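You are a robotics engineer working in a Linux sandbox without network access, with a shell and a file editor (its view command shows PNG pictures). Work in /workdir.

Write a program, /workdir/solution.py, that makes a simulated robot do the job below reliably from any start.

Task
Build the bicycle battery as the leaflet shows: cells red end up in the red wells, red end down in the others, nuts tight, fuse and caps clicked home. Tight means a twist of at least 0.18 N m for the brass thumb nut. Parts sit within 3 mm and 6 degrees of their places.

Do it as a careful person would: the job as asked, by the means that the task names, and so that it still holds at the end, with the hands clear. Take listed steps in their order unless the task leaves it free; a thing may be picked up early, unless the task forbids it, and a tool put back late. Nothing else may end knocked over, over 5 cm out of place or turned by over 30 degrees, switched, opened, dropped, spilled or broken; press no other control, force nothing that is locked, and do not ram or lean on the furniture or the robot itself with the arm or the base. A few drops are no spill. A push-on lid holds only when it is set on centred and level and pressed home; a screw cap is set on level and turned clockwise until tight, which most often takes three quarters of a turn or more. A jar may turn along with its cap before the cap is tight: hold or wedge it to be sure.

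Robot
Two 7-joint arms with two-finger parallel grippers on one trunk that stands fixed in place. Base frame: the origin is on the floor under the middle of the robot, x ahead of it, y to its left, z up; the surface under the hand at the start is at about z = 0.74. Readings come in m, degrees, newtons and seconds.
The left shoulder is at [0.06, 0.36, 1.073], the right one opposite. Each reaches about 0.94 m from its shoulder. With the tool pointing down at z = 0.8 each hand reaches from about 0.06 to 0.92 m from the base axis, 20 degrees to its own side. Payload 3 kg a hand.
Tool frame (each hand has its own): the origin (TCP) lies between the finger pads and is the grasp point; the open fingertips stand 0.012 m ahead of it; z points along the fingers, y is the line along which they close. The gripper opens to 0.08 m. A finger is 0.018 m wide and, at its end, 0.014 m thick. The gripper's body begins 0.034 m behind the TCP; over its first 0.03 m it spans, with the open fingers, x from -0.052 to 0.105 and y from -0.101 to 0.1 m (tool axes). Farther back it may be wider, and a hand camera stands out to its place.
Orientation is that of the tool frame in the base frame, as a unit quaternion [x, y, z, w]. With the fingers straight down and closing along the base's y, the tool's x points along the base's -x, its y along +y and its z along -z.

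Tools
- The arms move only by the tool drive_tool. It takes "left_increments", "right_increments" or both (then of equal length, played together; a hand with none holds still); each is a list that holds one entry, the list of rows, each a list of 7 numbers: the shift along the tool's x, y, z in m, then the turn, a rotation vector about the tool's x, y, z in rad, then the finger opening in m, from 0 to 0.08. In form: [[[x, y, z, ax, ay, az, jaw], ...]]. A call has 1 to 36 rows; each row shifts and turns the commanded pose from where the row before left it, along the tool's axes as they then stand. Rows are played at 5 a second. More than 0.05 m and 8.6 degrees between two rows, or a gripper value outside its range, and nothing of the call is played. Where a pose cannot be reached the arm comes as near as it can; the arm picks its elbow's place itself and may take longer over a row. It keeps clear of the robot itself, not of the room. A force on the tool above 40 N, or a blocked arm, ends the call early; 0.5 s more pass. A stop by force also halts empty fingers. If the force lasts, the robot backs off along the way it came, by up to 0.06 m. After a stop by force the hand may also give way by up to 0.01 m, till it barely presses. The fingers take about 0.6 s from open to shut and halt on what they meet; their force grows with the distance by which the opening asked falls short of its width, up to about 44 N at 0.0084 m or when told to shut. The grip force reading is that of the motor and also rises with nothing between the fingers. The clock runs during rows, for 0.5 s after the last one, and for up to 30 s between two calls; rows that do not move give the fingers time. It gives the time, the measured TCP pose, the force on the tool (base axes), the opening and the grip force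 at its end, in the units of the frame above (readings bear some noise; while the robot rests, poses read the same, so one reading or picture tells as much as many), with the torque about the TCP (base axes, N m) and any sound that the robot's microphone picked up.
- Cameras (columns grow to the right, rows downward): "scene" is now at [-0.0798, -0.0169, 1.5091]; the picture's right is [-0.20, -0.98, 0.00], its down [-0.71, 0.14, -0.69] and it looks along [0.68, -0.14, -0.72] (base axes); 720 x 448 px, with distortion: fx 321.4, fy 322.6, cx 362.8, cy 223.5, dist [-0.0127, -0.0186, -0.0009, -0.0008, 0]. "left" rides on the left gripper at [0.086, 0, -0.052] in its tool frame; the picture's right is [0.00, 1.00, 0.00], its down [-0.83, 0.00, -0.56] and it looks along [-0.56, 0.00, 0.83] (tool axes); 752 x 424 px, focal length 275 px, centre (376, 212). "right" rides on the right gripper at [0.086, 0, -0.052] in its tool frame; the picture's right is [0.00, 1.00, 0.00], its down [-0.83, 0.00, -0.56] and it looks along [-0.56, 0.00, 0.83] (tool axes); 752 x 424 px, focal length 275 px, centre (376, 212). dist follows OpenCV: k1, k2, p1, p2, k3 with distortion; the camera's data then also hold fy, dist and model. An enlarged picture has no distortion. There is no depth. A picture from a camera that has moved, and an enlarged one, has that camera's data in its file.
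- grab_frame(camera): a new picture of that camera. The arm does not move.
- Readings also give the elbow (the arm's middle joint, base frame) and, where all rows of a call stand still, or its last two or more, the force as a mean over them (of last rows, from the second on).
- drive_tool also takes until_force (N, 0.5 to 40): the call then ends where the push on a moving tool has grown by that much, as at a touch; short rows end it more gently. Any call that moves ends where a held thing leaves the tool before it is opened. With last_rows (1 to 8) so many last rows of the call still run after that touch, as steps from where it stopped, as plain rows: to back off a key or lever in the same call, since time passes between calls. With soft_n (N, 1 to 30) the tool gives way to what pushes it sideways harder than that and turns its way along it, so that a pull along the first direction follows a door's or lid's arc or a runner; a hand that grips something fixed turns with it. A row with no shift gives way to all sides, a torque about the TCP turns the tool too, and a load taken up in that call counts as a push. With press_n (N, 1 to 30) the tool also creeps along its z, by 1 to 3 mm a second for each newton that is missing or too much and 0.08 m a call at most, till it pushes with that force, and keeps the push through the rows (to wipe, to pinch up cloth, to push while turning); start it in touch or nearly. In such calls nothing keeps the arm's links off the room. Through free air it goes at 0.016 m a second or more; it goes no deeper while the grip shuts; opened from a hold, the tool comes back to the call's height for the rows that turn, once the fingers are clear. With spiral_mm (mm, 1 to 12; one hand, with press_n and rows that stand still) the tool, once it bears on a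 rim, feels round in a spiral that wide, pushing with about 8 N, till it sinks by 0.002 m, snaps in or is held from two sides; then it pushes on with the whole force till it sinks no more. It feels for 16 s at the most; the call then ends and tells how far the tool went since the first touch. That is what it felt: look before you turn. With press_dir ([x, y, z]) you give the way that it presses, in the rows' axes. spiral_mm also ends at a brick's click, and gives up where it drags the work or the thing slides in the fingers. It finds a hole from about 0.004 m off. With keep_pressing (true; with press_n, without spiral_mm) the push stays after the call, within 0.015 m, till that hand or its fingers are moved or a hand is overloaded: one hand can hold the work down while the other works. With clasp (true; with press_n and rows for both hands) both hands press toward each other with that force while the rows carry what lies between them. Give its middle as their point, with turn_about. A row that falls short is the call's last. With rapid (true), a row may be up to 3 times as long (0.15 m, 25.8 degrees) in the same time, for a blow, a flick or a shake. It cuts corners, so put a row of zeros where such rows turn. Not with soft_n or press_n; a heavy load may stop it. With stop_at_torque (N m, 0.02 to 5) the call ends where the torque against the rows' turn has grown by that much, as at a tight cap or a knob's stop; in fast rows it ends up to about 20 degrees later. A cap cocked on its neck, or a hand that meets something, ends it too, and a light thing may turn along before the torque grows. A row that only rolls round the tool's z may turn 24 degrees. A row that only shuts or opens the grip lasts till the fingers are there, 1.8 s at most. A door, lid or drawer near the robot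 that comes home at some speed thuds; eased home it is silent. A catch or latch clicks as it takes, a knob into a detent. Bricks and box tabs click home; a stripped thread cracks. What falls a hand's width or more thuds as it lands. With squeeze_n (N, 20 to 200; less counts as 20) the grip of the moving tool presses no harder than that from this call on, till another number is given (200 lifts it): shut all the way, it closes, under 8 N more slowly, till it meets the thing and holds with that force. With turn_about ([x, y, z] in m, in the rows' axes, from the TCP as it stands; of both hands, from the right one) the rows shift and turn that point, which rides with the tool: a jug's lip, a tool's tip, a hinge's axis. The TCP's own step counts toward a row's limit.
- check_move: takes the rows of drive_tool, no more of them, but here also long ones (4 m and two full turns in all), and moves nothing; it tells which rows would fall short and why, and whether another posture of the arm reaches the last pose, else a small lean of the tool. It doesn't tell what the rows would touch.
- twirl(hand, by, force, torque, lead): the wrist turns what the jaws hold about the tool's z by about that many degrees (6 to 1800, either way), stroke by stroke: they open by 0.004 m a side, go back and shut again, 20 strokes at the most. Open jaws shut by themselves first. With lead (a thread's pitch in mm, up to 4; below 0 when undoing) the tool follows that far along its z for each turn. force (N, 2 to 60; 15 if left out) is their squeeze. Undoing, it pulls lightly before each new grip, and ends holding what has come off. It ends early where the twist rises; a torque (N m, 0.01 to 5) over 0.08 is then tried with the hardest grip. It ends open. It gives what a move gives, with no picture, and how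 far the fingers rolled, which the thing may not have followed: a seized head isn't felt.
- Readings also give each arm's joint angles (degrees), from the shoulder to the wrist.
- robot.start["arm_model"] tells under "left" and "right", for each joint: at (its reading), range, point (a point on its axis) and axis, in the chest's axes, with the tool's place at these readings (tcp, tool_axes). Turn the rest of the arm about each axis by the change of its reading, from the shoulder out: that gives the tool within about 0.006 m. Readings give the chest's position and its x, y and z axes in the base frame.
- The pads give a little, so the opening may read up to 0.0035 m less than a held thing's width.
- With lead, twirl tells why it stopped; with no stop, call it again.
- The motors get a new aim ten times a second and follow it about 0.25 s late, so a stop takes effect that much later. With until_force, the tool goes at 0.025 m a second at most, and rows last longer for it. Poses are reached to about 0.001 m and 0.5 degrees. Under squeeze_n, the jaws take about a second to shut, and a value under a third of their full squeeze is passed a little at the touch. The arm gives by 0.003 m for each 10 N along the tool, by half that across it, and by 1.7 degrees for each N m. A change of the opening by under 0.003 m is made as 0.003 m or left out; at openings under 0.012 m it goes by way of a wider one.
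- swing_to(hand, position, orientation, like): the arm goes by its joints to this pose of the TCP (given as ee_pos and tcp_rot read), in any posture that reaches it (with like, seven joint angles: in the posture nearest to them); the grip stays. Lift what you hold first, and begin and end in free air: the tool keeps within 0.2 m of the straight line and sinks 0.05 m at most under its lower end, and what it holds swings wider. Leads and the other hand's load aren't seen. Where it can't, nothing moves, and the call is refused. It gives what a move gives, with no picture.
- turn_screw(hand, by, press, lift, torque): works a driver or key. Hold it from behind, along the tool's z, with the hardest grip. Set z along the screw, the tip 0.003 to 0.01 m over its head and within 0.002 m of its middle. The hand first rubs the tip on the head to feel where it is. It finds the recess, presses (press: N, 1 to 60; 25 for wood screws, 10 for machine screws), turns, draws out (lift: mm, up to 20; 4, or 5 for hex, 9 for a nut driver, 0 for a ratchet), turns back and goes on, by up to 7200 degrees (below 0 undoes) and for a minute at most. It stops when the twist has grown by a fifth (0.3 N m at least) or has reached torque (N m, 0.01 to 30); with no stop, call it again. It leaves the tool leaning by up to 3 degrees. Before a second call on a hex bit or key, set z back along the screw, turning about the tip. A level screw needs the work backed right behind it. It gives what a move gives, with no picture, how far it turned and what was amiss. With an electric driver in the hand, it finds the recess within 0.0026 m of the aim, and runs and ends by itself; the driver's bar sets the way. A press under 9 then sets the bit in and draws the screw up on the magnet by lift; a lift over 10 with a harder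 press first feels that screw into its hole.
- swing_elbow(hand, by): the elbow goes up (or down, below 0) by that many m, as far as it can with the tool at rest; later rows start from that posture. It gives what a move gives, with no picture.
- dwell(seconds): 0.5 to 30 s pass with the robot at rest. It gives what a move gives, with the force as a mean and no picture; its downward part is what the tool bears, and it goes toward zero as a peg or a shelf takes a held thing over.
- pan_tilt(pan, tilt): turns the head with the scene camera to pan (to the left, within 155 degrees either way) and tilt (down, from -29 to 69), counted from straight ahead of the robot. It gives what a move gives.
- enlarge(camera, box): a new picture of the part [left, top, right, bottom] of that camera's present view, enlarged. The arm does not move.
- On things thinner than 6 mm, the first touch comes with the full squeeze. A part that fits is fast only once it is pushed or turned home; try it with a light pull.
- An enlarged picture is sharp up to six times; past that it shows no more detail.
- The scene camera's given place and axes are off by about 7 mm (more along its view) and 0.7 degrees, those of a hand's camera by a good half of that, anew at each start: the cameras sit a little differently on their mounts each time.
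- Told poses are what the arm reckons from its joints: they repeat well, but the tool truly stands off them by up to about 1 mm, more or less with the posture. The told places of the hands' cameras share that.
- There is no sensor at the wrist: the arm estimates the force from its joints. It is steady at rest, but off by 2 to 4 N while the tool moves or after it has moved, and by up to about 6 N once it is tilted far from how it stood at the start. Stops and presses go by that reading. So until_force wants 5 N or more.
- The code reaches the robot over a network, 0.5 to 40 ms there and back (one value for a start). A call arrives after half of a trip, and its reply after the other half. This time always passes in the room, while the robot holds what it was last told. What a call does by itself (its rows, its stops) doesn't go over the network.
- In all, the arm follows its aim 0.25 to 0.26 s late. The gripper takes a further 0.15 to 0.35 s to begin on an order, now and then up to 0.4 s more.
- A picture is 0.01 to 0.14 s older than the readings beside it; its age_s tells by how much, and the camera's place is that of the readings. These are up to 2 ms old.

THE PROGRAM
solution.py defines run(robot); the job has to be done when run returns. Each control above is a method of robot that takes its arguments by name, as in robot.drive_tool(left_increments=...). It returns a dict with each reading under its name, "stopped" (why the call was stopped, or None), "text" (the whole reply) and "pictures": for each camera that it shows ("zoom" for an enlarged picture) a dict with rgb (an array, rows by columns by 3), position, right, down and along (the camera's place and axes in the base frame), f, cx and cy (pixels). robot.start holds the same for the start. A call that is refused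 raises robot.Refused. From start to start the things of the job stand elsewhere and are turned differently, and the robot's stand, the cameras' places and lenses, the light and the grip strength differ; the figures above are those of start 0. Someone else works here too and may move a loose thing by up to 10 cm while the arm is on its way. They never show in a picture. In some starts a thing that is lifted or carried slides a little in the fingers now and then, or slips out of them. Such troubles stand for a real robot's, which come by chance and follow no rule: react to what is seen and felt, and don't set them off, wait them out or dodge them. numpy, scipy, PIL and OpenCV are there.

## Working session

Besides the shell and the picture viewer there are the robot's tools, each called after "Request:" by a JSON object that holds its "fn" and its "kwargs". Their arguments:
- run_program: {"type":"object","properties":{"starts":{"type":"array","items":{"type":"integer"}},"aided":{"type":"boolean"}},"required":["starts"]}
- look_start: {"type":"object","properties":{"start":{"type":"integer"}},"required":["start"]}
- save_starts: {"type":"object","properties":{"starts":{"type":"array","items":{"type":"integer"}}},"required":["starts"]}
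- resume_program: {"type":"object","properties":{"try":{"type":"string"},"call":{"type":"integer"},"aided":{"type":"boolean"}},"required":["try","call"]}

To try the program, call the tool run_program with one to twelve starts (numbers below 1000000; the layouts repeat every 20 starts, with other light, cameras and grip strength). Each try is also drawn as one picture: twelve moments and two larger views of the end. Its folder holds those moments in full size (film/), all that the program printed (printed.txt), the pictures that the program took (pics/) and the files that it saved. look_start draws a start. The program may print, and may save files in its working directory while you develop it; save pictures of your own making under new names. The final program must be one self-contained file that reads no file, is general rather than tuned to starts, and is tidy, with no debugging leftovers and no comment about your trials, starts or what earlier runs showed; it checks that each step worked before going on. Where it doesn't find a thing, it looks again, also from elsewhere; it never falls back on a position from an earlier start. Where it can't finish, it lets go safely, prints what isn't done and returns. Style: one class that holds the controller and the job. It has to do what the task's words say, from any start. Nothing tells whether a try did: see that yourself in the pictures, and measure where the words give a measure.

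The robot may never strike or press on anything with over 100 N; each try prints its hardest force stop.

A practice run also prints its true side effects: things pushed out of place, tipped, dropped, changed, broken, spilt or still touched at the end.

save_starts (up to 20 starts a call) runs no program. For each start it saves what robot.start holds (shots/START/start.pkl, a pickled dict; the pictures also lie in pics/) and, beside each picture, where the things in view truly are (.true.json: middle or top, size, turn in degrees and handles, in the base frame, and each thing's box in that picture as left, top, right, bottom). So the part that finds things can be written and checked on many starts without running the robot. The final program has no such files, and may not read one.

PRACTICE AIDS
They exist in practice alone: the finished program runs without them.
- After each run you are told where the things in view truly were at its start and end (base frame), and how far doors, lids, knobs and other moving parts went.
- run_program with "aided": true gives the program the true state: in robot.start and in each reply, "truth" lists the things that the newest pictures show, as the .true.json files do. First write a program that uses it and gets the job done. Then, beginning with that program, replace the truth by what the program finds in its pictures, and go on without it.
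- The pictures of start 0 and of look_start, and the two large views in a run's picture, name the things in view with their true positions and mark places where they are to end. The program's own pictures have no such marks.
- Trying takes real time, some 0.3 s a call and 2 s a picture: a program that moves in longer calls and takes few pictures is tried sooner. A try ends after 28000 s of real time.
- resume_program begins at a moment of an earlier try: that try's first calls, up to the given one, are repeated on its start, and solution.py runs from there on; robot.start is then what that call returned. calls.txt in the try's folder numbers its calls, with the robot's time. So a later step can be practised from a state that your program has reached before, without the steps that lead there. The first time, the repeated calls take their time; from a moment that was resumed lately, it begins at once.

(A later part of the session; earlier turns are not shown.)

```bash
cd /workdir; ls; cat /tmp/x2.py; wc -l src/*.py; cat src/e_job.py
```

```text
__pycache__
dev
mk
pics
runs
shots
solution.py
src
start0
v
class Stop(Exception): pass
def tighten(s,h,step):
    s.snap('tighten'); s.p('TIGHTEN q7',s.reading[h+'_joint angles'][6])
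    axis=s.held_body()[0][:2,3]
    def say(t):
        s.note(s.robot.dwell(seconds=0.6)); s.locate_battery(h,'nut'); s.p(t,'yaw %.1f'%yaw_of(s.tcp(h)),'T',s.reading[h+'_ft_torque'],'F',s.reading[h+'_contact_force'],'base',s.base[:2,3],'%.1f'%yaw_of(s.base))
    say('after stop')
    for i in range(8):
        s.roll(h,s.tcp(h),axis,4,2); say('step')
    raise Stop
Job.tighten=tighten
RESURVEY=True
  167 src/a_geometry.py
  120 src/b_view.py
  218 src/c_parts.py
  179 src/c_survey.py
   80 src/d_arm.py
  620 src/e_job.py
 1384 total
# --------------------------------------------------------------------------------------- the job

CLEAR = 885.0  # over this height there is nothing on the table but the leaflet
LOOKOUTS = [[("left", at(570, 180, 1254) @ downward(0, 28)), ("right", at(570, -240, 1254) @ downward(0, 28))],
            [("right", at(630, -170, 1120) @ downward(15, 20)), ("left", at(630, 150, 1120) @ downward(-15, 20))],
            [("left", at(400, 100, 1150) @ downward(-20, 34)), ("right", at(400, -100, 1150) @ downward(20, 34))],
            [("right", at(500, -480, 1200) @ downward(-20, 28)), ("left", at(500, 440, 1200) @ downward(20, 28))]]
TILES = [None] + [(94 + 282 * u, 159 * v, 376 + 282 * u, 159 + 159 * v) for u in (0, 1) for v in (0, 1)]
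MARGINS = {20: 0, 10: 1, 5: 3, 2: 8}  # room around the hand, and the cost of having no more

Load = namedtuple("Load", "hand kind pose width")
Way = namedtuple("Way", "cost frame tool lift")


class Trouble(Exception):
    """A step went wrong; the table is looked over before it is tried again."""


class Job:
    """Controls the robot and builds the battery."""

    def __init__(self, robot):
        self.robot, self.reading, self.heard = robot, dict(robot.start), ""
        chest = pose(1000 * np.array(self.reading["chest position"]))
        self.arm = {hand: Arm(self.reading["arm_model"][hand], chest) for hand in HANDS}
        self.jaw = {hand: self.opening(hand) for hand in HANDS}
        self.lens = {hand: robot.grab_frame(camera=hand)["pictures"][hand] for hand in HANDS}
        self.mount = {hand: inv(self.tcp(hand)) @ camera_pose(self.lens[hand]) for hand in HANDS}
        self.calibrated, self.mapped, self.out = False, False, set(HANDS)
        self.todo, self.built, self.things = list(STEPS), [], []
        self.base = self.load = None
        self.wood = self.free = np.zeros(MAP_SIZE, bool)
        self.doubts, self.balked, self.sweeps = [], [], []

    def run(self):
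        tries, sure = 0, False
        while self.todo and tries < 12:
            left, tries = len(self.todo), tries + 1
            try:
                if not sure or not (self.load or self.mapped and self.loose()):
                    self.survey()
                sure = True
                self.advance()
            except (Trouble, self.robot.Refused) as trouble:
                print(f"{self.todo[0][0]}: {trouble}")
                sure = False
            if len(self.todo) < left:
                tries, self.balked = 0, []
        self.finish()

    def advance(self):
        """Brings the next part to its seat, or to a place from which that can be done."""
        if self.base is None:
            raise Trouble("the base is not found")
        if not self.calibrated:
            self.calibrate()
        elif self.load:
            self.put()
        elif self.loose():
            self.take()
        else:
            self.search_seats()

    def finish(self):
        try:
            if self.load:
                self.set_down(self.rests())
        except (Trouble, self.robot.Refused):
            self.let_go()
        try:
            for hand in list(self.out):
                self.park(hand)
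        except (Trouble, self.robot.Refused) as trouble:
            print(trouble)
        missing = [f"{count} x {kind}" for kind, count in Counter(kind for kind, _ in self.todo).items()]
        print("Not done: " + ", ".join(missing) if missing else "The battery is built.")

    # ------------------------------------------------------------------------------- readings

    def note(self, reply):
        self.reading.update(reply)
        self.heard += "".join(line for line in reply["text"].splitlines() if line.startswith("heard"))

    def tcp(self, hand):
        frame = pose(1000 * np.array(self.reading[hand + "_ee_pos"], float))
        frame[:3, :3] = Rotation.from_quat(self.reading[hand + "_tcp_rot"]).as_matrix()
        return frame

    def opening(self, hand):
        return float(np.clip(1000 * self.reading[hand + "_gripper_width"], 0, 80))

    def clicked(self):
        return "snap" in self.heard or "click" in self.heard

    def picture(self, hand, window=None):
        if window is None:
            picture = self.robot.grab_frame(camera=hand)["pictures"][hand]
        else:
            picture = self.robot.enlarge(camera=hand, box=[int(v) for v in window])["pictures"]["zoom"]
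        return View(picture, hand, self.tcp(hand), self.opening(hand), self.mount[hand])

    def close_up(self, hand, *bodies, rim=8.0):
        """An enlarged picture that shows the bodies and a rim around them."""
        lens = self.lens[hand]
        full, centre = np.array(lens["rgb"].shape[1::-1]), (lens["cx"], lens["cy"])
        local = carry(inv(self.tcp(hand) @ self.mount[hand]), np.vstack([corners(*body) for body in bodies]))
        scale = lens["f"] / np.maximum(local[:, 2:], 20)
        low = np.clip((scale * (local[:, :2] - rim)).min(0) + centre, 0, full)
        high = np.clip((scale * (local[:, :2] + rim)).max(0) + centre, 0, full)
        zoom = np.clip(((high - low) / full).max(), 0.22, 1)
        size = np.round(full * zoom)
        corner = np.round(np.clip((low + high - size) / 2, 0, full - size))
        return self.picture(hand, None if zoom > 0.93 else [*corner, *(corner + size)])

    # --------------------------------------------------------------------------------- moving

    def play(self, hand, poses, **options):
        """Drives the tool through poses a row apart. Tells whether it got to the last."""
        moves = [twist(inv(a) @ b) for a, b in zip([self.tcp(hand), *poses], poses)]
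        rows = [[*map(float, move[:3] / 1000), *map(math.radians, move[3:]), self.jaw[hand] / 1000] for move in moves]
        for first in range(0, len(rows), 36):
            self.note(self.robot.drive_tool(**{hand + "_increments": [rows[first:first + 36]]}, **options))
            error = twist(inv(poses[first:first + 36][-1]) @ self.tcp(hand))
            if self.reading["stopped"] or norm(error[:3]) > 10 or norm(error[3:]) > 4:
                return False
        return True

    def move(self, hand, *goals, step=45.0, **options):
        poses = [self.tcp(hand)]
        for goal in goals:
            poses += self.arm[hand].path(poses[-1], goal, step)
        return self.play(hand, poses[1:] + poses[-1:], **options)

    def set_jaw(self, hand, opening, **options):
        self.jaw[hand] = float(min(opening, 80))
        self.play(hand, [self.tcp(hand)] * 2, **options)

    def lower(self, hand, goal, force=10):
        """Goes over a pose and feels its way down to it."""
        over = raised(goal, max(self.tcp(hand)[2, 3] - goal[2, 3], 0))
        if np.abs(twist(inv(over) @ self.tcp(hand))).max() > 3:
            self.move(hand, over, step=15)
        self.move(hand, over, goal, step=5, until_force=force)
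        if self.tcp(hand)[2, 3] > goal[2, 3] + 2.5:
            self.balked.append((hand, goal))
            raise Trouble("something is in the way")

    def settle(self, hand, goal):
        """Brings the tool to a pose close by as exactly as the arm can."""
        for _ in range(4):
            error = twist(inv(goal) @ self.tcp(hand))
            if norm((self.tcp(hand) - goal)[:2, 3]) < 0.3 and norm(error[:3]) < 1 and norm(error[3:]) < 0.35:
                break
            self.move(hand, raised(goal, 1.5), goal)

    def swing(self, hand, goal):
        """Goes to a pose in free air by the joints, into an easy posture."""
        self.note(self.robot.swing_to(
            hand=hand, position=(goal[:3, 3] / 1000).tolist(), like=self.arm[hand].solve([goal])[0][0].tolist(),
            orientation=Rotation.from_matrix(goal[:3, :3]).as_quat().tolist()))

    def bulk(self, hand):
        """Points on a hand and its load, in the tool frame."""
        if not self.holds(hand):
            return hand_points(self.jaw[hand])
        shell = outline(SHAPE[self.load.kind], np.zeros(3), 8)[0]
        return np.r_[hand_points(self.load.width), carry(self.load.pose, shell)]

    def aloft(self, hand, frame):
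        """A tool's pose, raised till the hand and its load are over the things on the table."""
        return raised(frame, max(0, CLEAR - carry(frame, self.bulk(hand))[:, 2].min()))

    def rise(self, hand):
        start, goal = self.tcp(hand), self.aloft(hand, self.tcp(hand))
        if goal[2, 3] > start[2, 3] + 8:
            self.move(hand, raised(start, 3), raised(start, 8), goal, step=20)
            self.check_load()
            if self.tcp(hand)[2, 3] < goal[2, 3] - 10:
                raise Trouble("the hand can't rise")

    def travel(self, hand, goal, jaw=None, parking=False):
        """Goes over everything to a pose aloft of the goal, with the other hand out of the way."""
        for other in set() if parking else self.out - {hand}:
            self.park(other)
        self.out.add(hand)
        self.rise(hand)
        self.jaw[hand] = self.jaw[hand] if jaw is None else float(min(jaw, 80))
        arm, goal = self.arm[hand], self.aloft(hand, goal)
        if np.abs(arm.solve([self.tcp(hand)])[0][0] - self.reading[hand + "_joint angles"]).max() > 35:
            self.move(hand, raised(self.aloft(hand, self.tcp(hand)), 50))
            self.swing(hand, self.tcp(hand))
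        stops = [self.tcp(hand), goal]
        if arm.solve(arm.path(*stops, 45))[1].min() < 3:
            stops[1:1] = [arm.drawn_in(stop) for stop in stops]
        path = [frame for leg in zip(stops, stops[1:]) for frame in arm.path(*leg, 15)]
        lift = self.terrain().lift(path, self.bulk(hand), 20).max()
        stops = [raised(stop, lift + 5) for stop in stops] + [goal] if lift > 0 else stops[1:]
        arrived = self.move(hand, *stops)
        self.check_load()
        if not arrived:
            self.balked.append((hand, goal))
            raise Trouble(f"the {hand} arm didn't get there")

    def park(self, hand):
        self.travel(hand, at(330, HANDS[hand] * 560, 1150) @ downward(HANDS[hand] * 30), parking=True)
        self.out.discard(hand)

    # ------------------------------------------------------------------------ what stands where

    def holds(self, hand):
        return self.load is not None and self.load.hand == hand

    def held_body(self):
        return self.load and (self.tcp(self.load.hand) @ self.load.pose, SHAPE[self.load.kind])

    def loose(self):
        """The parts on the table that suit the next step."""
        return [thing for thing in self.things if thing.kind == self.todo[0][0]]

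    def seats(self):
        return [step for step in self.todo if step[0] == self.todo[0][0]]

    def battery(self):
        return SHAPE["base"] + [prism for kind, seat in self.built for prism in placed(SHAPE[kind], seat)]

    def bodies(self, but=None):
        bodies = [thing.body for thing in self.things if thing is not but]
        return bodies if self.base is None else bodies + [(self.base, self.battery())]

    def terrain(self, but=None):
        on_tray = but is not None and but.spread is ASKEW
        return Terrain(self.bodies(but), self.wood, TRAY_TOP if on_tray else WOOD_TOP)

    def survey(self):
        """Looks over the table, from more places while a big thing or the next part is missing."""
        self.sweeps, self.mapped = [], self.load is None
        for lookouts in LOOKOUTS:
            for hand, tool in lookouts:
                if not self.holds(hand):
                    self.travel(hand, tool, jaw=80)
                    self.sweeps.append([self.picture(hand, tile) for tile in TILES])
            missing = self.identify()
            if not any(missing[kind] for kind in ("leaflet", "base", "cover", "holder", "board", self.todo[0][0])):
                return
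        if missing["base"]:
            raise Trouble("the base is not found")

    def identify(self):
        """Finds the things in the survey's pictures. Tells how many of each kind are missing."""
        tops = [TopView(views) for views in self.sweeps]
        wanted = Counter(["leaflet", "base"] + [kind for kind, _ in self.todo[self.load is not None:]])
        self.things = find_things(tops, [LEAFLET], wanted, self.trust)
        for base in find_things(tops, [battery_look(self.built, self.base)], wanted, self.trust, self.battery()):
            self.base = base.pose
        for looks in LOOKS:
            self.things += find_things(tops, looks, wanted, self.trust)
        free = np.max([top.shows(TABLE, "table") & top.table for top in tops], 0)
        wood = np.max([top.shows(WOOD_TOP - 6, "wood orange") & top.table for top in tops], 0)
        self.free = cv2.morphologyEx(free, cv2.MORPH_CLOSE, np.ones((3, 3))) > 0
        self.wood = cv2.morphologyEx(wood * ~self.free, cv2.MORPH_OPEN, np.ones((3, 3))) > 0
        return wanted

    def trust(self, thing):
        """Less for a thing at a place where a close look has shown none of its kind."""
        return 0.8 ** sum(kind == thing.kind and norm((place - thing.middle)[:2]) < 15 for kind, place in self.doubts)

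    def calibrate(self):
        """Finds how each hand's camera sits on its mount, from pictures of the base."""
        for hand in sorted(HANDS, key=lambda hand: hand not in self.out):
            arm, views = self.arm[hand], []
            bearing, away = arm.bearing(self.base), norm(self.base[:2, 3] - arm.shoulder[:2])
            for turn, height, back in ((0, 230, 150), (-85, 270, 0), (-85, 160, 0), (85, 160, 0), (85, 270, 0)):
                place = at(*arm.shoulder[:2], TABLE + height, bearing) @ at(min(away - 20, 720) - back)
                tool = place @ downward(turn)
                self.travel(hand, raised(tool, self.terrain().lift([tool], self.bulk(hand), 20)[0]), jaw=80)
                views.append(self.close_up(hand, (self.base, self.battery()), rim=15))
            found = Fit(self.base, 0, 0)
            for reach in (10, 2):
                found = fit(views, self.battery(), at(*found.pose[:2, 3], TABLE, yaw_of(found.pose)),
                            (10, 10, 0.05, 0.05, 0.05, 3), reach, mount_spread=(4, 4, 5, 0.5, 0.5, 0.5))
            if min(fit([view], self.battery(), found.pose, [0.01] * 6, 0).support for view in views) < 0.3:
                raise Trouble("the base is not where it was seen")
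< truncated lines 313-366 >
...ymmetries(kind)], holds, terrain, seating)

    def seat_costs(self):
        """For each hand and grip, what it costs to put the next part on a seat."""
        terrain, costs = self.terrain(), {}
        for kind, seat in self.seats():
            for key, way in self.ways_at(self.base @ seat, grips(kind), terrain, True).items():
                costs[key] = min(costs.get(key, np.inf), way.cost)
        return costs

    def rests(self):
        """Poses in which the next part can be left on a free place of the table."""
        kind = self.todo[0][0]
        room = CELL * cv2.distanceTransform(np.uint8(self.free & (self.terrain().height <= TABLE)), cv2.DIST_L2, 5)
        places = MAP_CORNER + CELL * np.mgrid[:MAP_SIZE[0], :MAP_SIZE[1]].transpose(1, 2, 0)
        size = max(math.hypot(SHAPE[kind][0].half_x, SHAPE[kind][0].half_y), 25)
        merit = np.where(room > size + 12, np.minimum(room - size, 60), -np.inf)
        merit -= np.linalg.norm(places - (480, 0), axis=2) / 6
        lies = [] if kind == "fuse" else [at(yaw=yaw) for yaw in range(0, 180, 180 if SHAPE[kind][0].round else 45)]
        if kind in ("fuse", "red cell", "blue cell"):
            lies += [at(yaw=yaw) @ sideways(kind) for yaw in range(0, 360, 45)]
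        frames = []
        while merit.max() > -np.inf and len(frames) < 4 * len(lies):
            place = places[np.unravel_index(merit.argmax(), MAP_SIZE)]
            frames += [at(*place, TABLE) @ lie for lie in lies]
            merit[np.linalg.norm(places - place, axis=2) < 110] = -np.inf
        return frames

    def relays(self, costs):
        """Each rest with the cost of going on from it. Lowers the grips' costs by going over rests."""
        terrain, frames = self.terrain(), self.rests()
        ways = [self.ways_at(frame, grips(self.todo[0][0]), terrain, False) for frame in frames]
        for _ in range(3):
            onward = [min((way.cost + costs.get(key, np.inf) + 15 for key, way in one.items()), default=np.inf)
                      for one in ways]
            for one, cost in zip(ways, onward):
                for key, way in one.items():
                    costs[key] = min(costs.get(key, np.inf), way.cost + cost)
        return frames, onward

    def load_way(self, frames, seating):
        """The best way to bring the load into one of these poses, or None."""
        hand, kind, held, width = self.load
        return self.ways(kind, frames, [Grip(inv(held), width, 0)], self.terrain(), seating).get((hand, 0))

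    # --------------------------------------------------------------------------- taking a part

    def take(self):
        kind, onward = self.todo[0][0], self.seat_costs()
        holds = grips(kind)
        picks = [(thing, key, way) for thing in self.loose()
                 for key, way in self.ways_at(thing.pose, holds, self.terrain(thing), False).items()]
        if not any(key in onward for _, key, _ in picks):
            self.relays(onward)
        totals = [way.cost + onward.get(key, np.inf) + 3 * (key[0] not in self.out) for _, key, way in picks]
        if min(totals, default=np.inf) == np.inf:
            raise Trouble("no hand can take it")
        thing, (hand, index), way = picks[np.argmin(totals)]
        thing.pose, grip = way.frame, holds[index]
        self.travel(hand, way.tool, jaw=grip.width + HANDLING[kind].play)
        views = []
        for height in (25, 0):
            views.append(self.close_up(hand, thing.body, rim=6 if views else 14))
            found = thing.locate(views, self.bodies(thing), reach=6 if height else 2)
            if found.support < 0.45 or not right_way_up(kind, found.pose, views[-1]):
                self.doubts.append((kind, thing.middle))
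                raise Trouble("it is not where it was seen")
            thing.pose = found.pose
            way = self.ways(kind, [thing.pose], [grip], self.terrain(thing), False).get((hand, 0))
            if way is None:
                return
            self.lower(hand, raised(way.tool, way.lift + height), force=10 if height else 7)
        self.grasp(hand, thing, grip)

    def grasp(self, hand, thing, grip):
        """Shuts the jaws on a part and measures how it sits in them, while it still stands."""
        self.set_jaw(hand, 0, squeeze_n=HANDLING[thing.kind].squeeze)
        if not 0.7 * grip.width - 1 < self.opening(hand) < grip.width + 3:
            self.balked.append((hand, self.tcp(hand)))
            self.set_jaw(hand, grip.width + HANDLING[thing.kind].play)
            raise Trouble("the jaws didn't take it")
        view = self.close_up(hand, thing.body)
        tilt = 3 if thing.spread is ASKEW else 0.3
        found = fit([view], thing.shape, thing.pose, (2, 2, tilt, tilt, tilt, 4), 3, self.bodies(thing))
        self.things.remove(thing)
        self.load = Load(hand, thing.kind, inv(view.tcp) @ found.pose, self.opening(hand))
        self.rise(hand)
        self.put()

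    def check_load(self):
        if self.load and self.opening(self.load.hand) < self.load.width - 4:
            self.load = None
            raise Trouble("it slipped out of the fingers")

    def measure_load(self):
        """Follows the load if it has slid in the fingers. Tells whether its pose is known."""
        guess, shape = self.held_body()
        view, others = self.close_up(self.load.hand, (guess, shape), rim=10), self.bodies()
        best = steady = fit([view], shape, guess, (0.15, 0.3, 0.15, 0.4, 0.15, 0.3), 1, others, view.tcp)
        for slide, turn in product((0, 5), (0, 6, -6, 15, -15)):
            if best.support < 0.8:
                slid = view.tcp @ pose((0, 0, slide), (0, turn, 0)) @ self.load.pose
                found = fit([view], shape, slid, (3, 0.3, 2, 0.5, 3, 0.5), 3, others, view.tcp)
                best = found if found.support > max(best.support, steady.support + 0.1) else best
        if best.support > 0.4:
            self.load = self.load._replace(pose=inv(view.tcp) @ best.pose)
        return best.support > 0.4

    # -------------------------------------------------------------------------- putting it down

    def put(self):
        kind = self.load.kind
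        ways = [(self.load_way([self.base @ step[1] @ turn for turn in symmetries(kind)], True), step)
                for step in self.seats()]
        ways = [(way, step) for way, step in ways if way]
        if ways:
            self.insert(*min(ways, key=lambda pair: pair[0].cost))
        else:
            self.set_down(*self.relays(self.seat_costs()))

    def set_down(self, frames, onward=None):
        """Leaves the load on the table in the handiest of these poses."""
        hand, kind = self.load[:2]
        ways = [self.load_way([frame @ turn for turn in symmetries(kind)], False) for frame in frames]
        totals = [way.cost + cost if way else np.inf for way, cost in zip(ways, onward or [0] * len(ways))]
        if min(totals, default=np.inf) == np.inf:
            raise Trouble("there is no place for it")
        way = ways[np.argmin(totals)]
        self.travel(hand, way.tool)
        self.lower(hand, raised(way.tool, way.lift + 12))
        self.move(hand, raised(way.tool, way.lift + 4), raised(way.tool, way.lift - 1), step=3, until_force=6)
        self.check_load()
        self.things.append(Thing(kind, way.frame))
        self.let_go()
        self.rise(hand)

    def let_go(self):
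        load, self.load = self.load, None
        if load:
            self.set_jaw(load.hand, load.width + HANDLING[load.kind].play)

    def peek(self, hand, tool, aside):
        """Goes to where the camera sees the battery past the load."""
        tools = [self.aloft(hand, self.base @ at(y=e * aside) @ inv(self.base) @ tool) for e in ENDS]
        lifts = self.terrain().lift(tools, self.bulk(hand), 10)
        tools = [raised(tool, lift) for tool, lift in zip(tools, lifts)]
        self.travel(hand, tools[np.argmax(np.minimum(self.arm[hand].solve(tools)[1], 40) - lifts / 4)])

    def insert(self, way, step):
        """Brings the load over its seat, by the camera, and lowers it onto it."""
        hand, kind = self.load[:2]
        handling, target = HANDLING[kind], inv(self.base) @ way.frame
        self.peek(hand, way.tool, handling.aside)
        if not self.measure_load():
            self.set_down(self.rests())
            raise Trouble("it sits oddly in the fingers")
        for _ in range(1 if handling.aside else 2):
            way = self.load_way([self.locate_battery(hand, kind) @ target], True)
            if way is None:
                return
            if handling.aside:
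                self.travel(hand, way.tool)
            if self.tcp(hand)[2, 3] > way.tool[2, 3] + handling.entry + 7:
                self.lower(hand, raised(way.tool, handling.entry + 4))
        self.settle(hand, raised(way.tool, handling.entry + 4))
        self.heard, end = "", -9 if kind in SITS_ON else way.lift or -2.5
        heights = [handling.entry + 2 - 2 * i for i in range(5)] + [end + 4, end + 2]
        heights = sorted({height for height in heights if end < height < handling.entry + 3} | {end}, reverse=True)
        self.move(hand, *[raised(way.tool, height) for height in heights], step=2 if kind in SITS_ON else 5,
                  until_force=handling.push)
        self.check_load()
        if not self.has_entered(way):
            raise Trouble("it didn't go in")
        if kind == "nut":
            self.screw_down(hand, step)
        self.let_go()
        self.confirm(hand, step)

    def has_entered(self, way):
        """Whether the lowered load is far enough in to be let go. A push fit is tried with a light pull."""
        hand, kind = self.load[:2]
        if kind not in SITS_ON:
            return self.tcp(hand)[2, 3] - way.tool[2, 3] < HANDLING[kind].drop + 2.5
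        if self.clicked():
            return True
        self.measure_load()
        part, low = self.held_body()[0], self.tcp(hand)
        if tilt_of(part) < 8 and (part - way.frame)[2, 3] < HANDLING[kind].entry - 2.5:
            return True
        self.move(hand, raised(low, 7), step=1.5, until_force=7)
        host = next(step for step in self.built if step[0] == SITS_ON[kind])
        holds = self.tcp(hand)[2, 3] < low[2, 3] + 5 or (self.height_over_seat(hand, host, 6) or 0) > 3
        if holds:
            self.move(hand, low, step=1.5, until_force=12)
        return holds

    def confirm(self, hand, step):
        """Presses a part home where it needs that, and ticks its step off if it then sits right."""
        kind = step[0]
        self.rise(hand)
        for force in (18, 28, 36, None):
            height = self.height_over_seat(hand, step, HANDLING[kind].entry / 2)
            if height is None:
                raise Trouble("it is not on its seat")
            if height < 2.2 and (kind not in SITS_ON or self.clicked() or force is None and height < 1):
                break
            if force is None or kind in ("nut", "spacer"):
                raise Trouble("it doesn't go down")
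            hand = self.press(hand, step, force)
        self.todo = [other for other in self.todo if other is not step]
        self.built.append(step)
        self.mapped &= kind != "board"

    def height_over_seat(self, hand, step, likely):
        """How far a part stands over its seat, looked for there and at a likely height; None if it is not seen."""
        kind, seat = step
        view = self.close_up(hand, (self.base @ seat, SHAPE[kind]), rim=20)
        others = [(self.base @ other[1], SHAPE[other[0]]) for other in [("base", at())] + self.built if other is not step]
        others += [thing.body for thing in self.things] + [self.held_body()] * self.holds(hand)
        best = max((fit([view], SHAPE[kind], raised(self.base @ seat, up), (0.6, 0.6, 3, 0.5, 0.5, 0.5), 2.5, others)
                    for up in (0, likely)), key=lambda f: f.support)
        return (best.pose - self.base @ seat)[2, 3] if best.support > 0.35 else None

    def press(self, hand, step, force):
        """Pushes a part down with the shut fingers of this hand or, if need be, the other. Tells which."""
        kind, seat = step
        top = max(prism.high for prism in SHAPE[kind] if prism.x == 0)
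        frames = [self.base @ seat @ turn for turn in symmetries(kind)]
        tips = Grip(at(z=top + 12) @ downward(90), -HANDLING[kind].play, 0)
        ways = self.ways(kind, frames, [tips], self.terrain(), True)
        if not ways:
            raise Trouble("no hand can press it")
        hand = hand if (hand, 0) in ways else next(iter(ways))[0]
        tool = ways[hand, 0].tool
        self.travel(hand, tool, jaw=40)
        tool = self.locate_battery(hand, kind) @ inv(self.base) @ tool
        self.jaw[hand] = 0.0
        self.move(hand, raised(tool, self.tcp(hand)[2, 3] - tool[2, 3]), raised(tool, -14), step=2, until_force=force)
        self.jaw[hand] = 40.0
        self.rise(hand)
        return hand

    def search_seats(self):
        raise Trouble("it is not found")

    def roll(self, hand, start, axis, by, step, lead=0.0, **options):
        """Turns the tool from a pose clockwise about an upright axis, going down by the lead in each turn."""
        angles = np.linspace(0, by, math.ceil(abs(by) / step) + 1)
        poses = [at(*axis, -lead * a / 360, -a) @ at(*-axis) @ start for a in angles]
        return self.play(hand, poses + poses[-1:], **options)

    def screw_down(self, hand, step):
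        """Turns the held nut down its stud, stroke by stroke, till it is tight."""
        axis = self.held_body()[0][:2, 3]
        for stroke in range(12):
            room = self.arm[hand].limits[6, 1] - 15 - self.reading[hand + "_joint angles"][6]
            start = raised(self.tcp(hand), -0.5 if stroke else -1.2)
            if not self.roll(hand, start, axis, room, 12, THREAD, stop_at_torque=0.35):
                return self.tighten(hand, step)
            axis = self.regrip(hand, step)
        raise Trouble("it doesn't get tight")

    def regrip(self, hand, step):
        """Lets go of the nut on its stud, winds the wrist back and takes it again. Gives its axis."""
        load, tool = self.load, self.tcp(hand)
        self.let_go()
        back = self.arm[hand].limits[6, 0] + 20 - self.reading[hand + "_joint angles"][6]
        self.roll(hand, tool, tool[:2, 3], back, 23.9)
        seat = self.locate_battery(hand, "nut") @ step[1]
        height = self.height_over_seat(hand, step, tool[2, 3] - seat[2, 3] - HANDLING["nut"].height)
        if height is None:
            raise Trouble("it is not on its stud")
        nut = raised(seat, height)
        self.settle(hand, at(*nut[:3, 3] + (0, 0, HANDLING["nut"].height)) @ downward(yaw_of(self.tcp(hand))))
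        self.set_jaw(hand, 0)
        self.load = load._replace(pose=inv(self.tcp(hand)) @ nut)
        self.check_load()
        return nut[:2, 3]

    def tighten(self, hand, step):
        raise NotImplementedError


def run(robot):
    Job(robot).run()
```

```bash
cd /workdir; sed -n 310,370p src/e_job.py; cat src/c_parts.py
```

```text
        wound = 170 if seating and kind == "nut" else 0
        for index, grip in enumerate(holds):
            tools = [(frame, frame @ grip.tool) for frame in frames if slant_of(frame @ grip.tool) <= most_slant]
            if not tools:
                continue
            slants = np.radians([slant_of(tool) for _, tool in tools])
            floor = np.maximum(TABLE + 13 * np.cos(slants) + 8 * np.sin(slants) - [t[2, 3] for _, t in tools], 0)
            points = hand_points(min(grip.width + handling.play, 80))
            lifts = np.array([terrain.lift([tool for _, tool in tools], points, margin) for margin in MARGINS])
            costs = np.array(list(MARGINS.values()))[:, None] + 2 * (lifts - floor) / (most_lift + 2)
            costs[lifts > floor + most_lift] = np.inf
            options += [(index, Way(cost.min() + grip.cost, frame, tool, lift[cost.argmin()]))
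                        for (frame, tool), cost, lift in zip(tools, costs.T, lifts.T) if cost.min() < np.inf]
        for hand, arm in self.arm.items() if options else []:
            tools = [raised(way.tool, lift) for _, way in options for lift in (way.lift, 965 - way.tool[2, 3])]
            rooms = arm.solve(tools)[1].reshape(-1, 2).min(1)
            for (index, way), room in zip(options, rooms):
                cost = (way.cost + max(0, 25 - room) / 4 + abs(arm.heading(way.tool) - arm.bearing(way.tool) - wound) / 60
                        + 10 * sum(one == hand and norm(twist(inv(tool) @ way.tool)[[0, 1, 3, 4, 5]]) < 20
                                   for one, tool in self.balked))
                if room > 6 and ((hand, index) not in best or cost < best[hand, index].cost):
                    best[hand, index] = way._replace(cost=cost)
        return best

    def ways_at(self, frame, holds, terrain, seating):
        kind = self.todo[0][0]
        return self.ways(kind, [frame @ turn for turn in symmetries(kind)], holds, terrain, seating)

    def seat_costs(self):
        """For each hand and grip, what it costs to put the next part on a seat."""
        terrain, costs = self.terrain(), {}
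        for kind, seat in self.seats():
            for key, way in self.ways_at(self.base @ seat, grips(kind), terrain, True).items():
                costs[key] = min(costs.get(key, np.inf), way.cost)
        return costs

    def rests(self):
        """Poses in which the next part can be left on a free place of the table."""
        kind = self.todo[0][0]
        room = CELL * cv2.distanceTransform(np.uint8(self.free & (self.terrain().height <= TABLE)), cv2.DIST_L2, 5)
        places = MAP_CORNER + CELL * np.mgrid[:MAP_SIZE[0], :MAP_SIZE[1]].transpose(1, 2, 0)
        size = max(math.hypot(SHAPE[kind][0].half_x, SHAPE[kind][0].half_y), 25)
        merit = np.where(room > size + 12, np.minimum(room - size, 60), -np.inf)
        merit -= np.linalg.norm(places - (480, 0), axis=2) / 6
        lies = [] if kind == "fuse" else [at(yaw=yaw) for yaw in range(0, 180, 180 if SHAPE[kind][0].round else 45)]
        if kind in ("fuse", "red cell", "blue cell"):
            lies += [at(yaw=yaw) @ sideways(kind) for yaw in range(0, 360, 45)]
        frames = []
        while merit.max() > -np.inf and len(frames) < 4 * len(lies):
            place = places[np.unravel_index(merit.argmax(), MAP_SIZE)]
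            frames += [at(*place, TABLE) @ lie for lie in lies]
            merit[np.linalg.norm(places - place, axis=2) < 110] = -np.inf
        return frames

    def relays(self, costs):
        """Each rest with the cost of going on from it. Lowers the grips' costs by going over rests."""
        terrain, frames = self.terrain(), self.rests()
        ways = [self.ways_at(frame, grips(self.todo[0][0]), terrain, False) for frame in frames]
        for _ in range(3):
            onward = [min((way.cost + costs.get(key, np.inf) + 15 for key, way in one.items()), default=np.inf)
                      for one in ways]
# ------------------------------------------------------------------------------------- the hand

HANDS = {"left": 1, "right": -1}
ENDS = (-1, 1)


def fingers(jaw, margin=0.0):
    """The two fingers in the tool frame."""
    return [box(width + 2 * margin, thick + 2 * margin, low, high + margin, y=side * (jaw + thick) / 2)
            for side in ENDS for width, thick, low, high in ((18, 14, -8, 12), (21, 26, -40, -8))]


def hand_points(jaw):
    """Points on the fingers, the gripper's body, its camera and the wrist, with a little room."""
    points = [(x, side * (jaw / 2 + y), z) for side in ENDS for x in (-8, 0, 8)
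              for y, z in ((0, 13), (6, 13), (12, 13), (14, 6), (0, 0), (17, -4), (22, -12), (26, -24))]
    points += grid(range(-24, 25, 8), np.linspace(-100, 100, 26), [-30])
    points += grid(range(-52, -30, 7), range(-48, 49, 8), [-41])
    points += grid(range(56, 106, 7), range(-24, 25, 8), [-43]) + grid([110], range(-24, 25, 8), (-55, -70))
    points += grid((-32, 32), np.linspace(-100, 100, 26), [-50]) + grid((-24, 0, 24), (-104, 104), (-50, -80))
    points += ring(62, -75, 32) + ring(65, -130, 24) + ring(130, -200, 32)
    return np.array(points, float)


# ------------------------------------------------------------------------------------- the parts

TABLE, TRAY_TOP, WOOD_TOP = 740.0, 745.5, 757.0
PITCH, STUD_X, POST_X, THREAD = 25.0, 74.0, 21.0, 1.25
WELLS = [(PITCH * (a - 2), PITCH * (b - 0.5), (a + b) % 2 == 0) for a in range(5) for b in range(2)]

SHAPE = {
    "leaflet": [box(431, 322, -2, 0, y=161)],
    "base": [box(176, 59, 0, 7.8), box(169.3, 52.7, 7.8, 30)]
            + [rod(3.95, 30, 120.8, e * STUD_X) for e in ENDS] + [rod(3.05, 122, 122, e * STUD_X) for e in ENDS]
            + [rod(11.8 if red else 11.45, 30, 30, x, y) for x, y, red in WELLS],
    "red cell": [rod(10.5, 0.8, 68.4), rod(8.45, -0.1, -0.1), rod(5.3, 69.3, 69.3)],
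    "blue cell": [rod(10.5, 1.6, 69.2), rod(5.3, 0.7, 0.7), rod(8.45, 70, 70)],
    "spacer": [rod(8, 0, 36), rod(4.5, 0, 0), rod(4.5, 36, 36)],
    "holder": [box(169.3, 52.6, 0, 12)] + [rod(5.2, 12, 12, e * STUD_X) for e in ENDS]
              + [rod(11.7, 12, 12, x, y) for x, y, _ in WELLS],
    "board": [box(166, 48, 0, 8), box(24, 10, 8, 16), box(16, 3.3, 16, 16)]
             + [rod(4.5, 8, 8, e * STUD_X) for e in ENDS]
             + [box(10.3, 7.4, 8.2, 8.2, PITCH * k, e * 16.5) for k in range(-2, 3) for e in ENDS],
    "fuse": [box(18.9, 5.2, 6.6, 19)] + [box(5.4, 0.8, 0, 6.6, e * 4.6) for e in ENDS],
    "cover": [box(176, 59.6, 0, 107)] + [rod(4.4, 107, 107, e * STUD_X) for e in ENDS]
             + [rod(r, low, high, e * POST_X) for e in ENDS
                for r, low, high in ((6.35, 107, 113), (5.6, 114, 114), (2.6, 114, 114))],
    "nut": [rod(12.1, 0.8, 11.3), rod(11.43, 12, 12), rod(4.24, 12, 12)],
    "cap": [rod(9.8, 0, 13.2), rod(9, 14, 14)],
}

# The leaflet's steps: each part with its seat in the base's frame. A "red cell" is one that is to
# stand red end up, a "blue cell" one that is to stand red end down.
STEPS = ([("red cell", at(x, y, 8)) for x, y, red in WELLS if red]
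         + [("blue cell", at(x, y, 8)) for x, y, red in WELLS if not red]
         + [("spacer", at(e * STUD_X, 0, 30)) for e in ENDS]
         + [("holder", at(z=66)), ("board", at(z=78)), ("fuse", at(z=87.4)), ("cover", at(z=8))]
         + [("nut", at(e * STUD_X, 0, 115)) for e in ENDS]
         + [("cap", at(e * POST_X, 0, 115)) for e in ENDS])
SITS_ON = {"fuse": "board", "cap": "cover"}

# How a part is handled. height: the grasp point over its underside; play: the room around it in
# the open jaws; slack: how much higher it may be taken; entry: how far over its seat it first
# meets the battery; drop: how far over its seat it may be let go; lean: how far the tool may lean
# at the seat; aside: how far it is held to the side so that the camera sees the battery; push: the
# force in N with which it is set on.
Handling = namedtuple("Handling", "height play squeeze slack entry drop lean aside push")
HANDLING = {
    "red cell": Handling(69, 10, 30, 1, 22, 16.5, 25, 0, 7),
    "blue cell": Handling(69, 10, 30, 1, 22, 16.5, 25, 0, 7),
    "spacer": Handling(39, 12, 30, 1, 92, 45, 25, 0, 7),
    "holder": Handling(13.5, 10, 30, 5, 56, 8, 30, 115, 7),
    "board": Handling(21, 10, 30, 1, 44, 4, 25, 115, 7),
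    "fuse": Handling(20, 12, 40, 2.5, 6.6, 5, 50, 0, 18),
    "cover": Handling(101, 18, 40, 1, 82, 1, 25, 170, 7),
    "nut": Handling(13.5, 12, 40, 1, 7, 6, 4, 0, 6),
    "cap": Handling(14, 12, 30, 1, 7, 1, 25, 0, 24),
}


def symmetries(kind):
    """The turns about its own z that leave a part as it is."""
    return [at(yaw=yaw) for yaw in range(0, 360, 15 if SHAPE[kind][0].round else 180)]


Grip = namedtuple("Grip", "tool width cost")


def grips(kind):
    """The ways to hold a part: the tool's pose in the part's frame, the jaws' width, a cost."""
    body, height = SHAPE[kind][kind == "board"], HANDLING[kind].height
    result = []
    if body.round or kind == "fuse":
        middle = (body.low + body.high) / 2
        for lean in (0, 20, -20, 45, -45, 90, -90, 135, -135):
            z = middle + (height - middle) * max(0, math.cos(math.radians(lean)))
            result.append(Grip(at(z=z) @ downward(90, lean), 2 * body.half_x, 1 + min(abs(lean), 30) / 5))
    if kind == "fuse":
        for turn, lean, face in product((0, 22, -22, 68, -68, 90), (70, 90, 110), ENDS):
            tool = at(z=10) @ pose(turn=(0, turn, 0)) @ downward(90, face * lean)
            result.append(Grip(tool, 19 if turn in (0, 90) else 24, 8 if turn == 0 else 10 if turn == 90 else 14))
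    if not body.round:
        shifts = {"holder": (0, 25, -25, 50, -50), "cover": (0, 45, -45)}.get(kind, [0])
        rolls = (0, 11, -11, 22, -22) if kind == "holder" else [0]
        for shift, lean, roll in product(shifts, (0, 12, -12, 24, -24), rolls):
            deeper = body.half_y * abs(math.sin(math.radians(roll))) - 8 * abs(math.sin(math.radians(lean)))
            tool = at(shift, 0, height - deeper) @ pose(turn=(roll, 0, 0)) @ downward(0, lean)
            result.append(Grip(tool, 2 * body.half_y, abs(shift) / 12 + abs(lean) / 5 + abs(roll) / 1.5))
            if kind == "board":
                result.append(Grip(at(z=1.5, yaw=90) @ tool, 2 * body.half_x, 3 + abs(lean) / 5))
    return result


# --------------------------------------------------------------------------- how the things look

# Ranges of hue, saturation and brightness, with the table's green brought to TABLE_COLOUR.
TABLE_COLOUR = np.array([89, 112, 88])
COLOURS = {
    "table": (72, 175, 0.08, 0.48, 0.15, 0.8),
    "green": (110, 160, 0.42, 1, 0.12, 9),
    "dark": (-60, 300, 0, 1, 0, 0.28),
    "red": (-25, 14, 0.38, 1, 0.2, 9),
    "orange": (14, 42, 0.55, 1, 0.55, 9),
    "wood": (17, 40, 0.3, 0.7, 0.3, 9),
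    "brass": (20, 85, 0.12, 1, 0.3, 9),
    "yellow": (42, 78, 0.2, 1, 0.5, 9),
    "blue": (175, 225, 0.22, 1, 0.15, 9),
    "white": (-60, 300, 0, 0.24, 0.62, 9),
    "grey": (-60, 300, 0, 0.22, 0.31, 0.85),
}

# A way in which a thing may be found: its pose over a point of the table, the turns to try, how
# uncertain that pose is, and the spots at which it shows colours (after "no": doesn't show them).
Look = namedtuple("Look", "kind rest yaws spread spots")
LEVEL, RACKED, ASKEW = (6, 6, 1, 0.1, 0.1, 6), (6, 6, 3, 0.1, 0.1, 6), (8, 8, 10, 12, 12, 4)
HALF_TURN, FULL_TURN = range(0, 180, 4), range(0, 360, 15)


def sideways(kind):
    """A part lying on its side over the origin."""
    body = SHAPE[kind][0]
    return at(z=body.half_y) @ pose(turn=(90, 0, 0)) @ at(z=-(body.low + body.high) / 2)


def red_end(z):
    return {"red": ring(8, z), "white grey dark": ring(2, z, 4), "no red": ring(16, z)}


def blue_end(z):
    return {"blue": ring(9.7, z), "white grey": ring(5, z) + ring(1, z, 4), "no white": ring(14, z)}


def cell_side(red, blue):
    return {"red": grid((-5, 5), [0], [red]), "blue": grid((-5, 5), [0], blue),
            "no red blue": grid((-17, 17), [0], (8, 35, 62))}


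LEAFLET = Look("leaflet", pose(turn=(57, 0, 0)), range(-130, -49, 2), (12, 12, 1, 1, 1, 2), {
    "white grey": grid(range(-200, 201, 50), (6, 45), [0]) + grid((-210, 210), (25, 65), [0]),
    "table dark": grid(range(-200, 201, 50), [-14], [0]) + grid((-226, 226), (10, 40, 70), [0]),
    "no table": grid(range(-175, 176, 50), (10, 30), [0])})

# What is found by one list of looks is taken out of the pictures before the next is tried.
LOOKS = [[
    Look("cover", at(), HALF_TURN, LEVEL, {
        "dark grey": border(82, 24, 107) + grid((-45, 0, 45), [0], [107]),
        "grey white red": [(x + e * POST_X, y, z) for e in ENDS for x, y, z in ring(4, 114, 4)],
        "dark": [(x + e * POST_X, y, z) for e in ENDS for x, y, z in ring(12, 107, 4)]}),
    Look("holder", at(z=12), HALF_TURN, ASKEW, {
        "orange wood": grid((-80, -68, 68, 80), (-18, -9, 9, 18), [12])
                       + grid((-37.5, -12.5, 12.5, 37.5), (-22, 0, 22), [12]),
        "no orange": border(91, 33, 12),
        "no wood": [(x, y, 12) for x, y, _ in WELLS]}),
    Look("board", at(z=12), HALF_TURN, ASKEW, {
        "green": grid((-78, -63, 63, 78), (-18, -9, 9, 18), [8]) + grid((-37, -12, 12, 37), (-17, 17), [8]),
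        "no green": border(90, 31, 8) + grid((-8, 0, 8), [0], [16])}),
], [
    Look("red cell", at(z=4), [0], RACKED, red_end(69.3)),
    Look("blue cell", at(z=4), [0], RACKED, blue_end(70)),
], [
    Look("spacer", at(), [0], LEVEL, {
        "white": ring(6.3, 36), "no white": ring(1, 36, 4), "no white wood": ring(12, 36)}),
    Look("nut", at(), [0], LEVEL, {
        "brass white": ring(8, 12), "dark table": ring(1, 12, 4), "table dark": ring(19, 12)}),
    Look("cap", at(), [0], LEVEL, {"red": ring(7, 14) + ring(2, 14, 4), "no red blue": ring(15, 14)}),
    Look("fuse", sideways("fuse"), FULL_TURN, LEVEL, {
        "yellow": grid((-6, 0, 6), [2.6], (9.5, 16)), "white grey": grid((-4.6, 4.6), [0], [3.5]),
        "no yellow wood": grid((-15, 15), [2.6], [13]) + grid((-5, 5), [2.6], (0, 24))}),
    Look("fuse", at(z=8.4), FULL_TURN[:12], (6, 6, 2, 3, 2, 10), {
        "yellow": grid((-7, -3.5, 0, 3.5, 7), [0], [19]), "wood": grid((-18, 18), (-12, 0, 12), [6.6]),
        "no yellow": border(14, 10, 19)}),
], [
    Look("red cell", sideways("red cell"), FULL_TURN, LEVEL, cell_side(63, (8, 28, 48))),
    Look("blue cell", sideways("blue cell"), FULL_TURN, LEVEL, cell_side(7, (22, 42, 62))),
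    Look("red cell", pose((0, 0, 70), (180, 0, 0)), [0], LEVEL, blue_end(0)),
    Look("blue cell", pose((0, 0, 70), (180, 0, 0)), [0], LEVEL, red_end(0.7)),
    Look("spacer", sideways("spacer"), FULL_TURN[:12], LEVEL, {
        "white": grid((-4, 4), [0], (4, 13, 23, 32)),
        "table dark": grid((-14, 14), [0], (6, 30)) + grid([0], [0], (-8, 44))}),
    Look("cap", sideways("cap"), FULL_TURN, LEVEL, {
        "red": grid((-7, 0, 7), [0], (3, 11)), "no red": grid((-14, 14), [0], [7]) + grid([0], [0], (-5, 19))}),
]]


def battery_look(built, last):
    """How the battery looks with these steps built; last is its pose when it was last seen."""
    tops = [(x, y, 78 if any(norm(seat[:2, 3] - (x, y)) < 1 for _, seat in built) else 30, red)
            for x, y, red in WELLS]
    spots = {"grey white blue" if built else "grey white": border(80, 24, 30) + grid((-68, 68), (-15, 15), [30]),
             "red": [(x, y + e * 7, z) for x, y, z, red in tops if red for e in ENDS],
             "no red": [(x, y, z) for x, y, z, red in tops if not red]}
    for (kind, seat), look in product(built, LOOKS[0]):
        if kind == look.kind:
            spots = {colours: carry(seat, places) for colours, places in look.spots.items()}
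    yaws = range(0, 360, 4) if last is None else yaw_of(last) + np.arange(-88, 89, 4)
    return Look("base", at(), yaws, LEVEL, spots)
```

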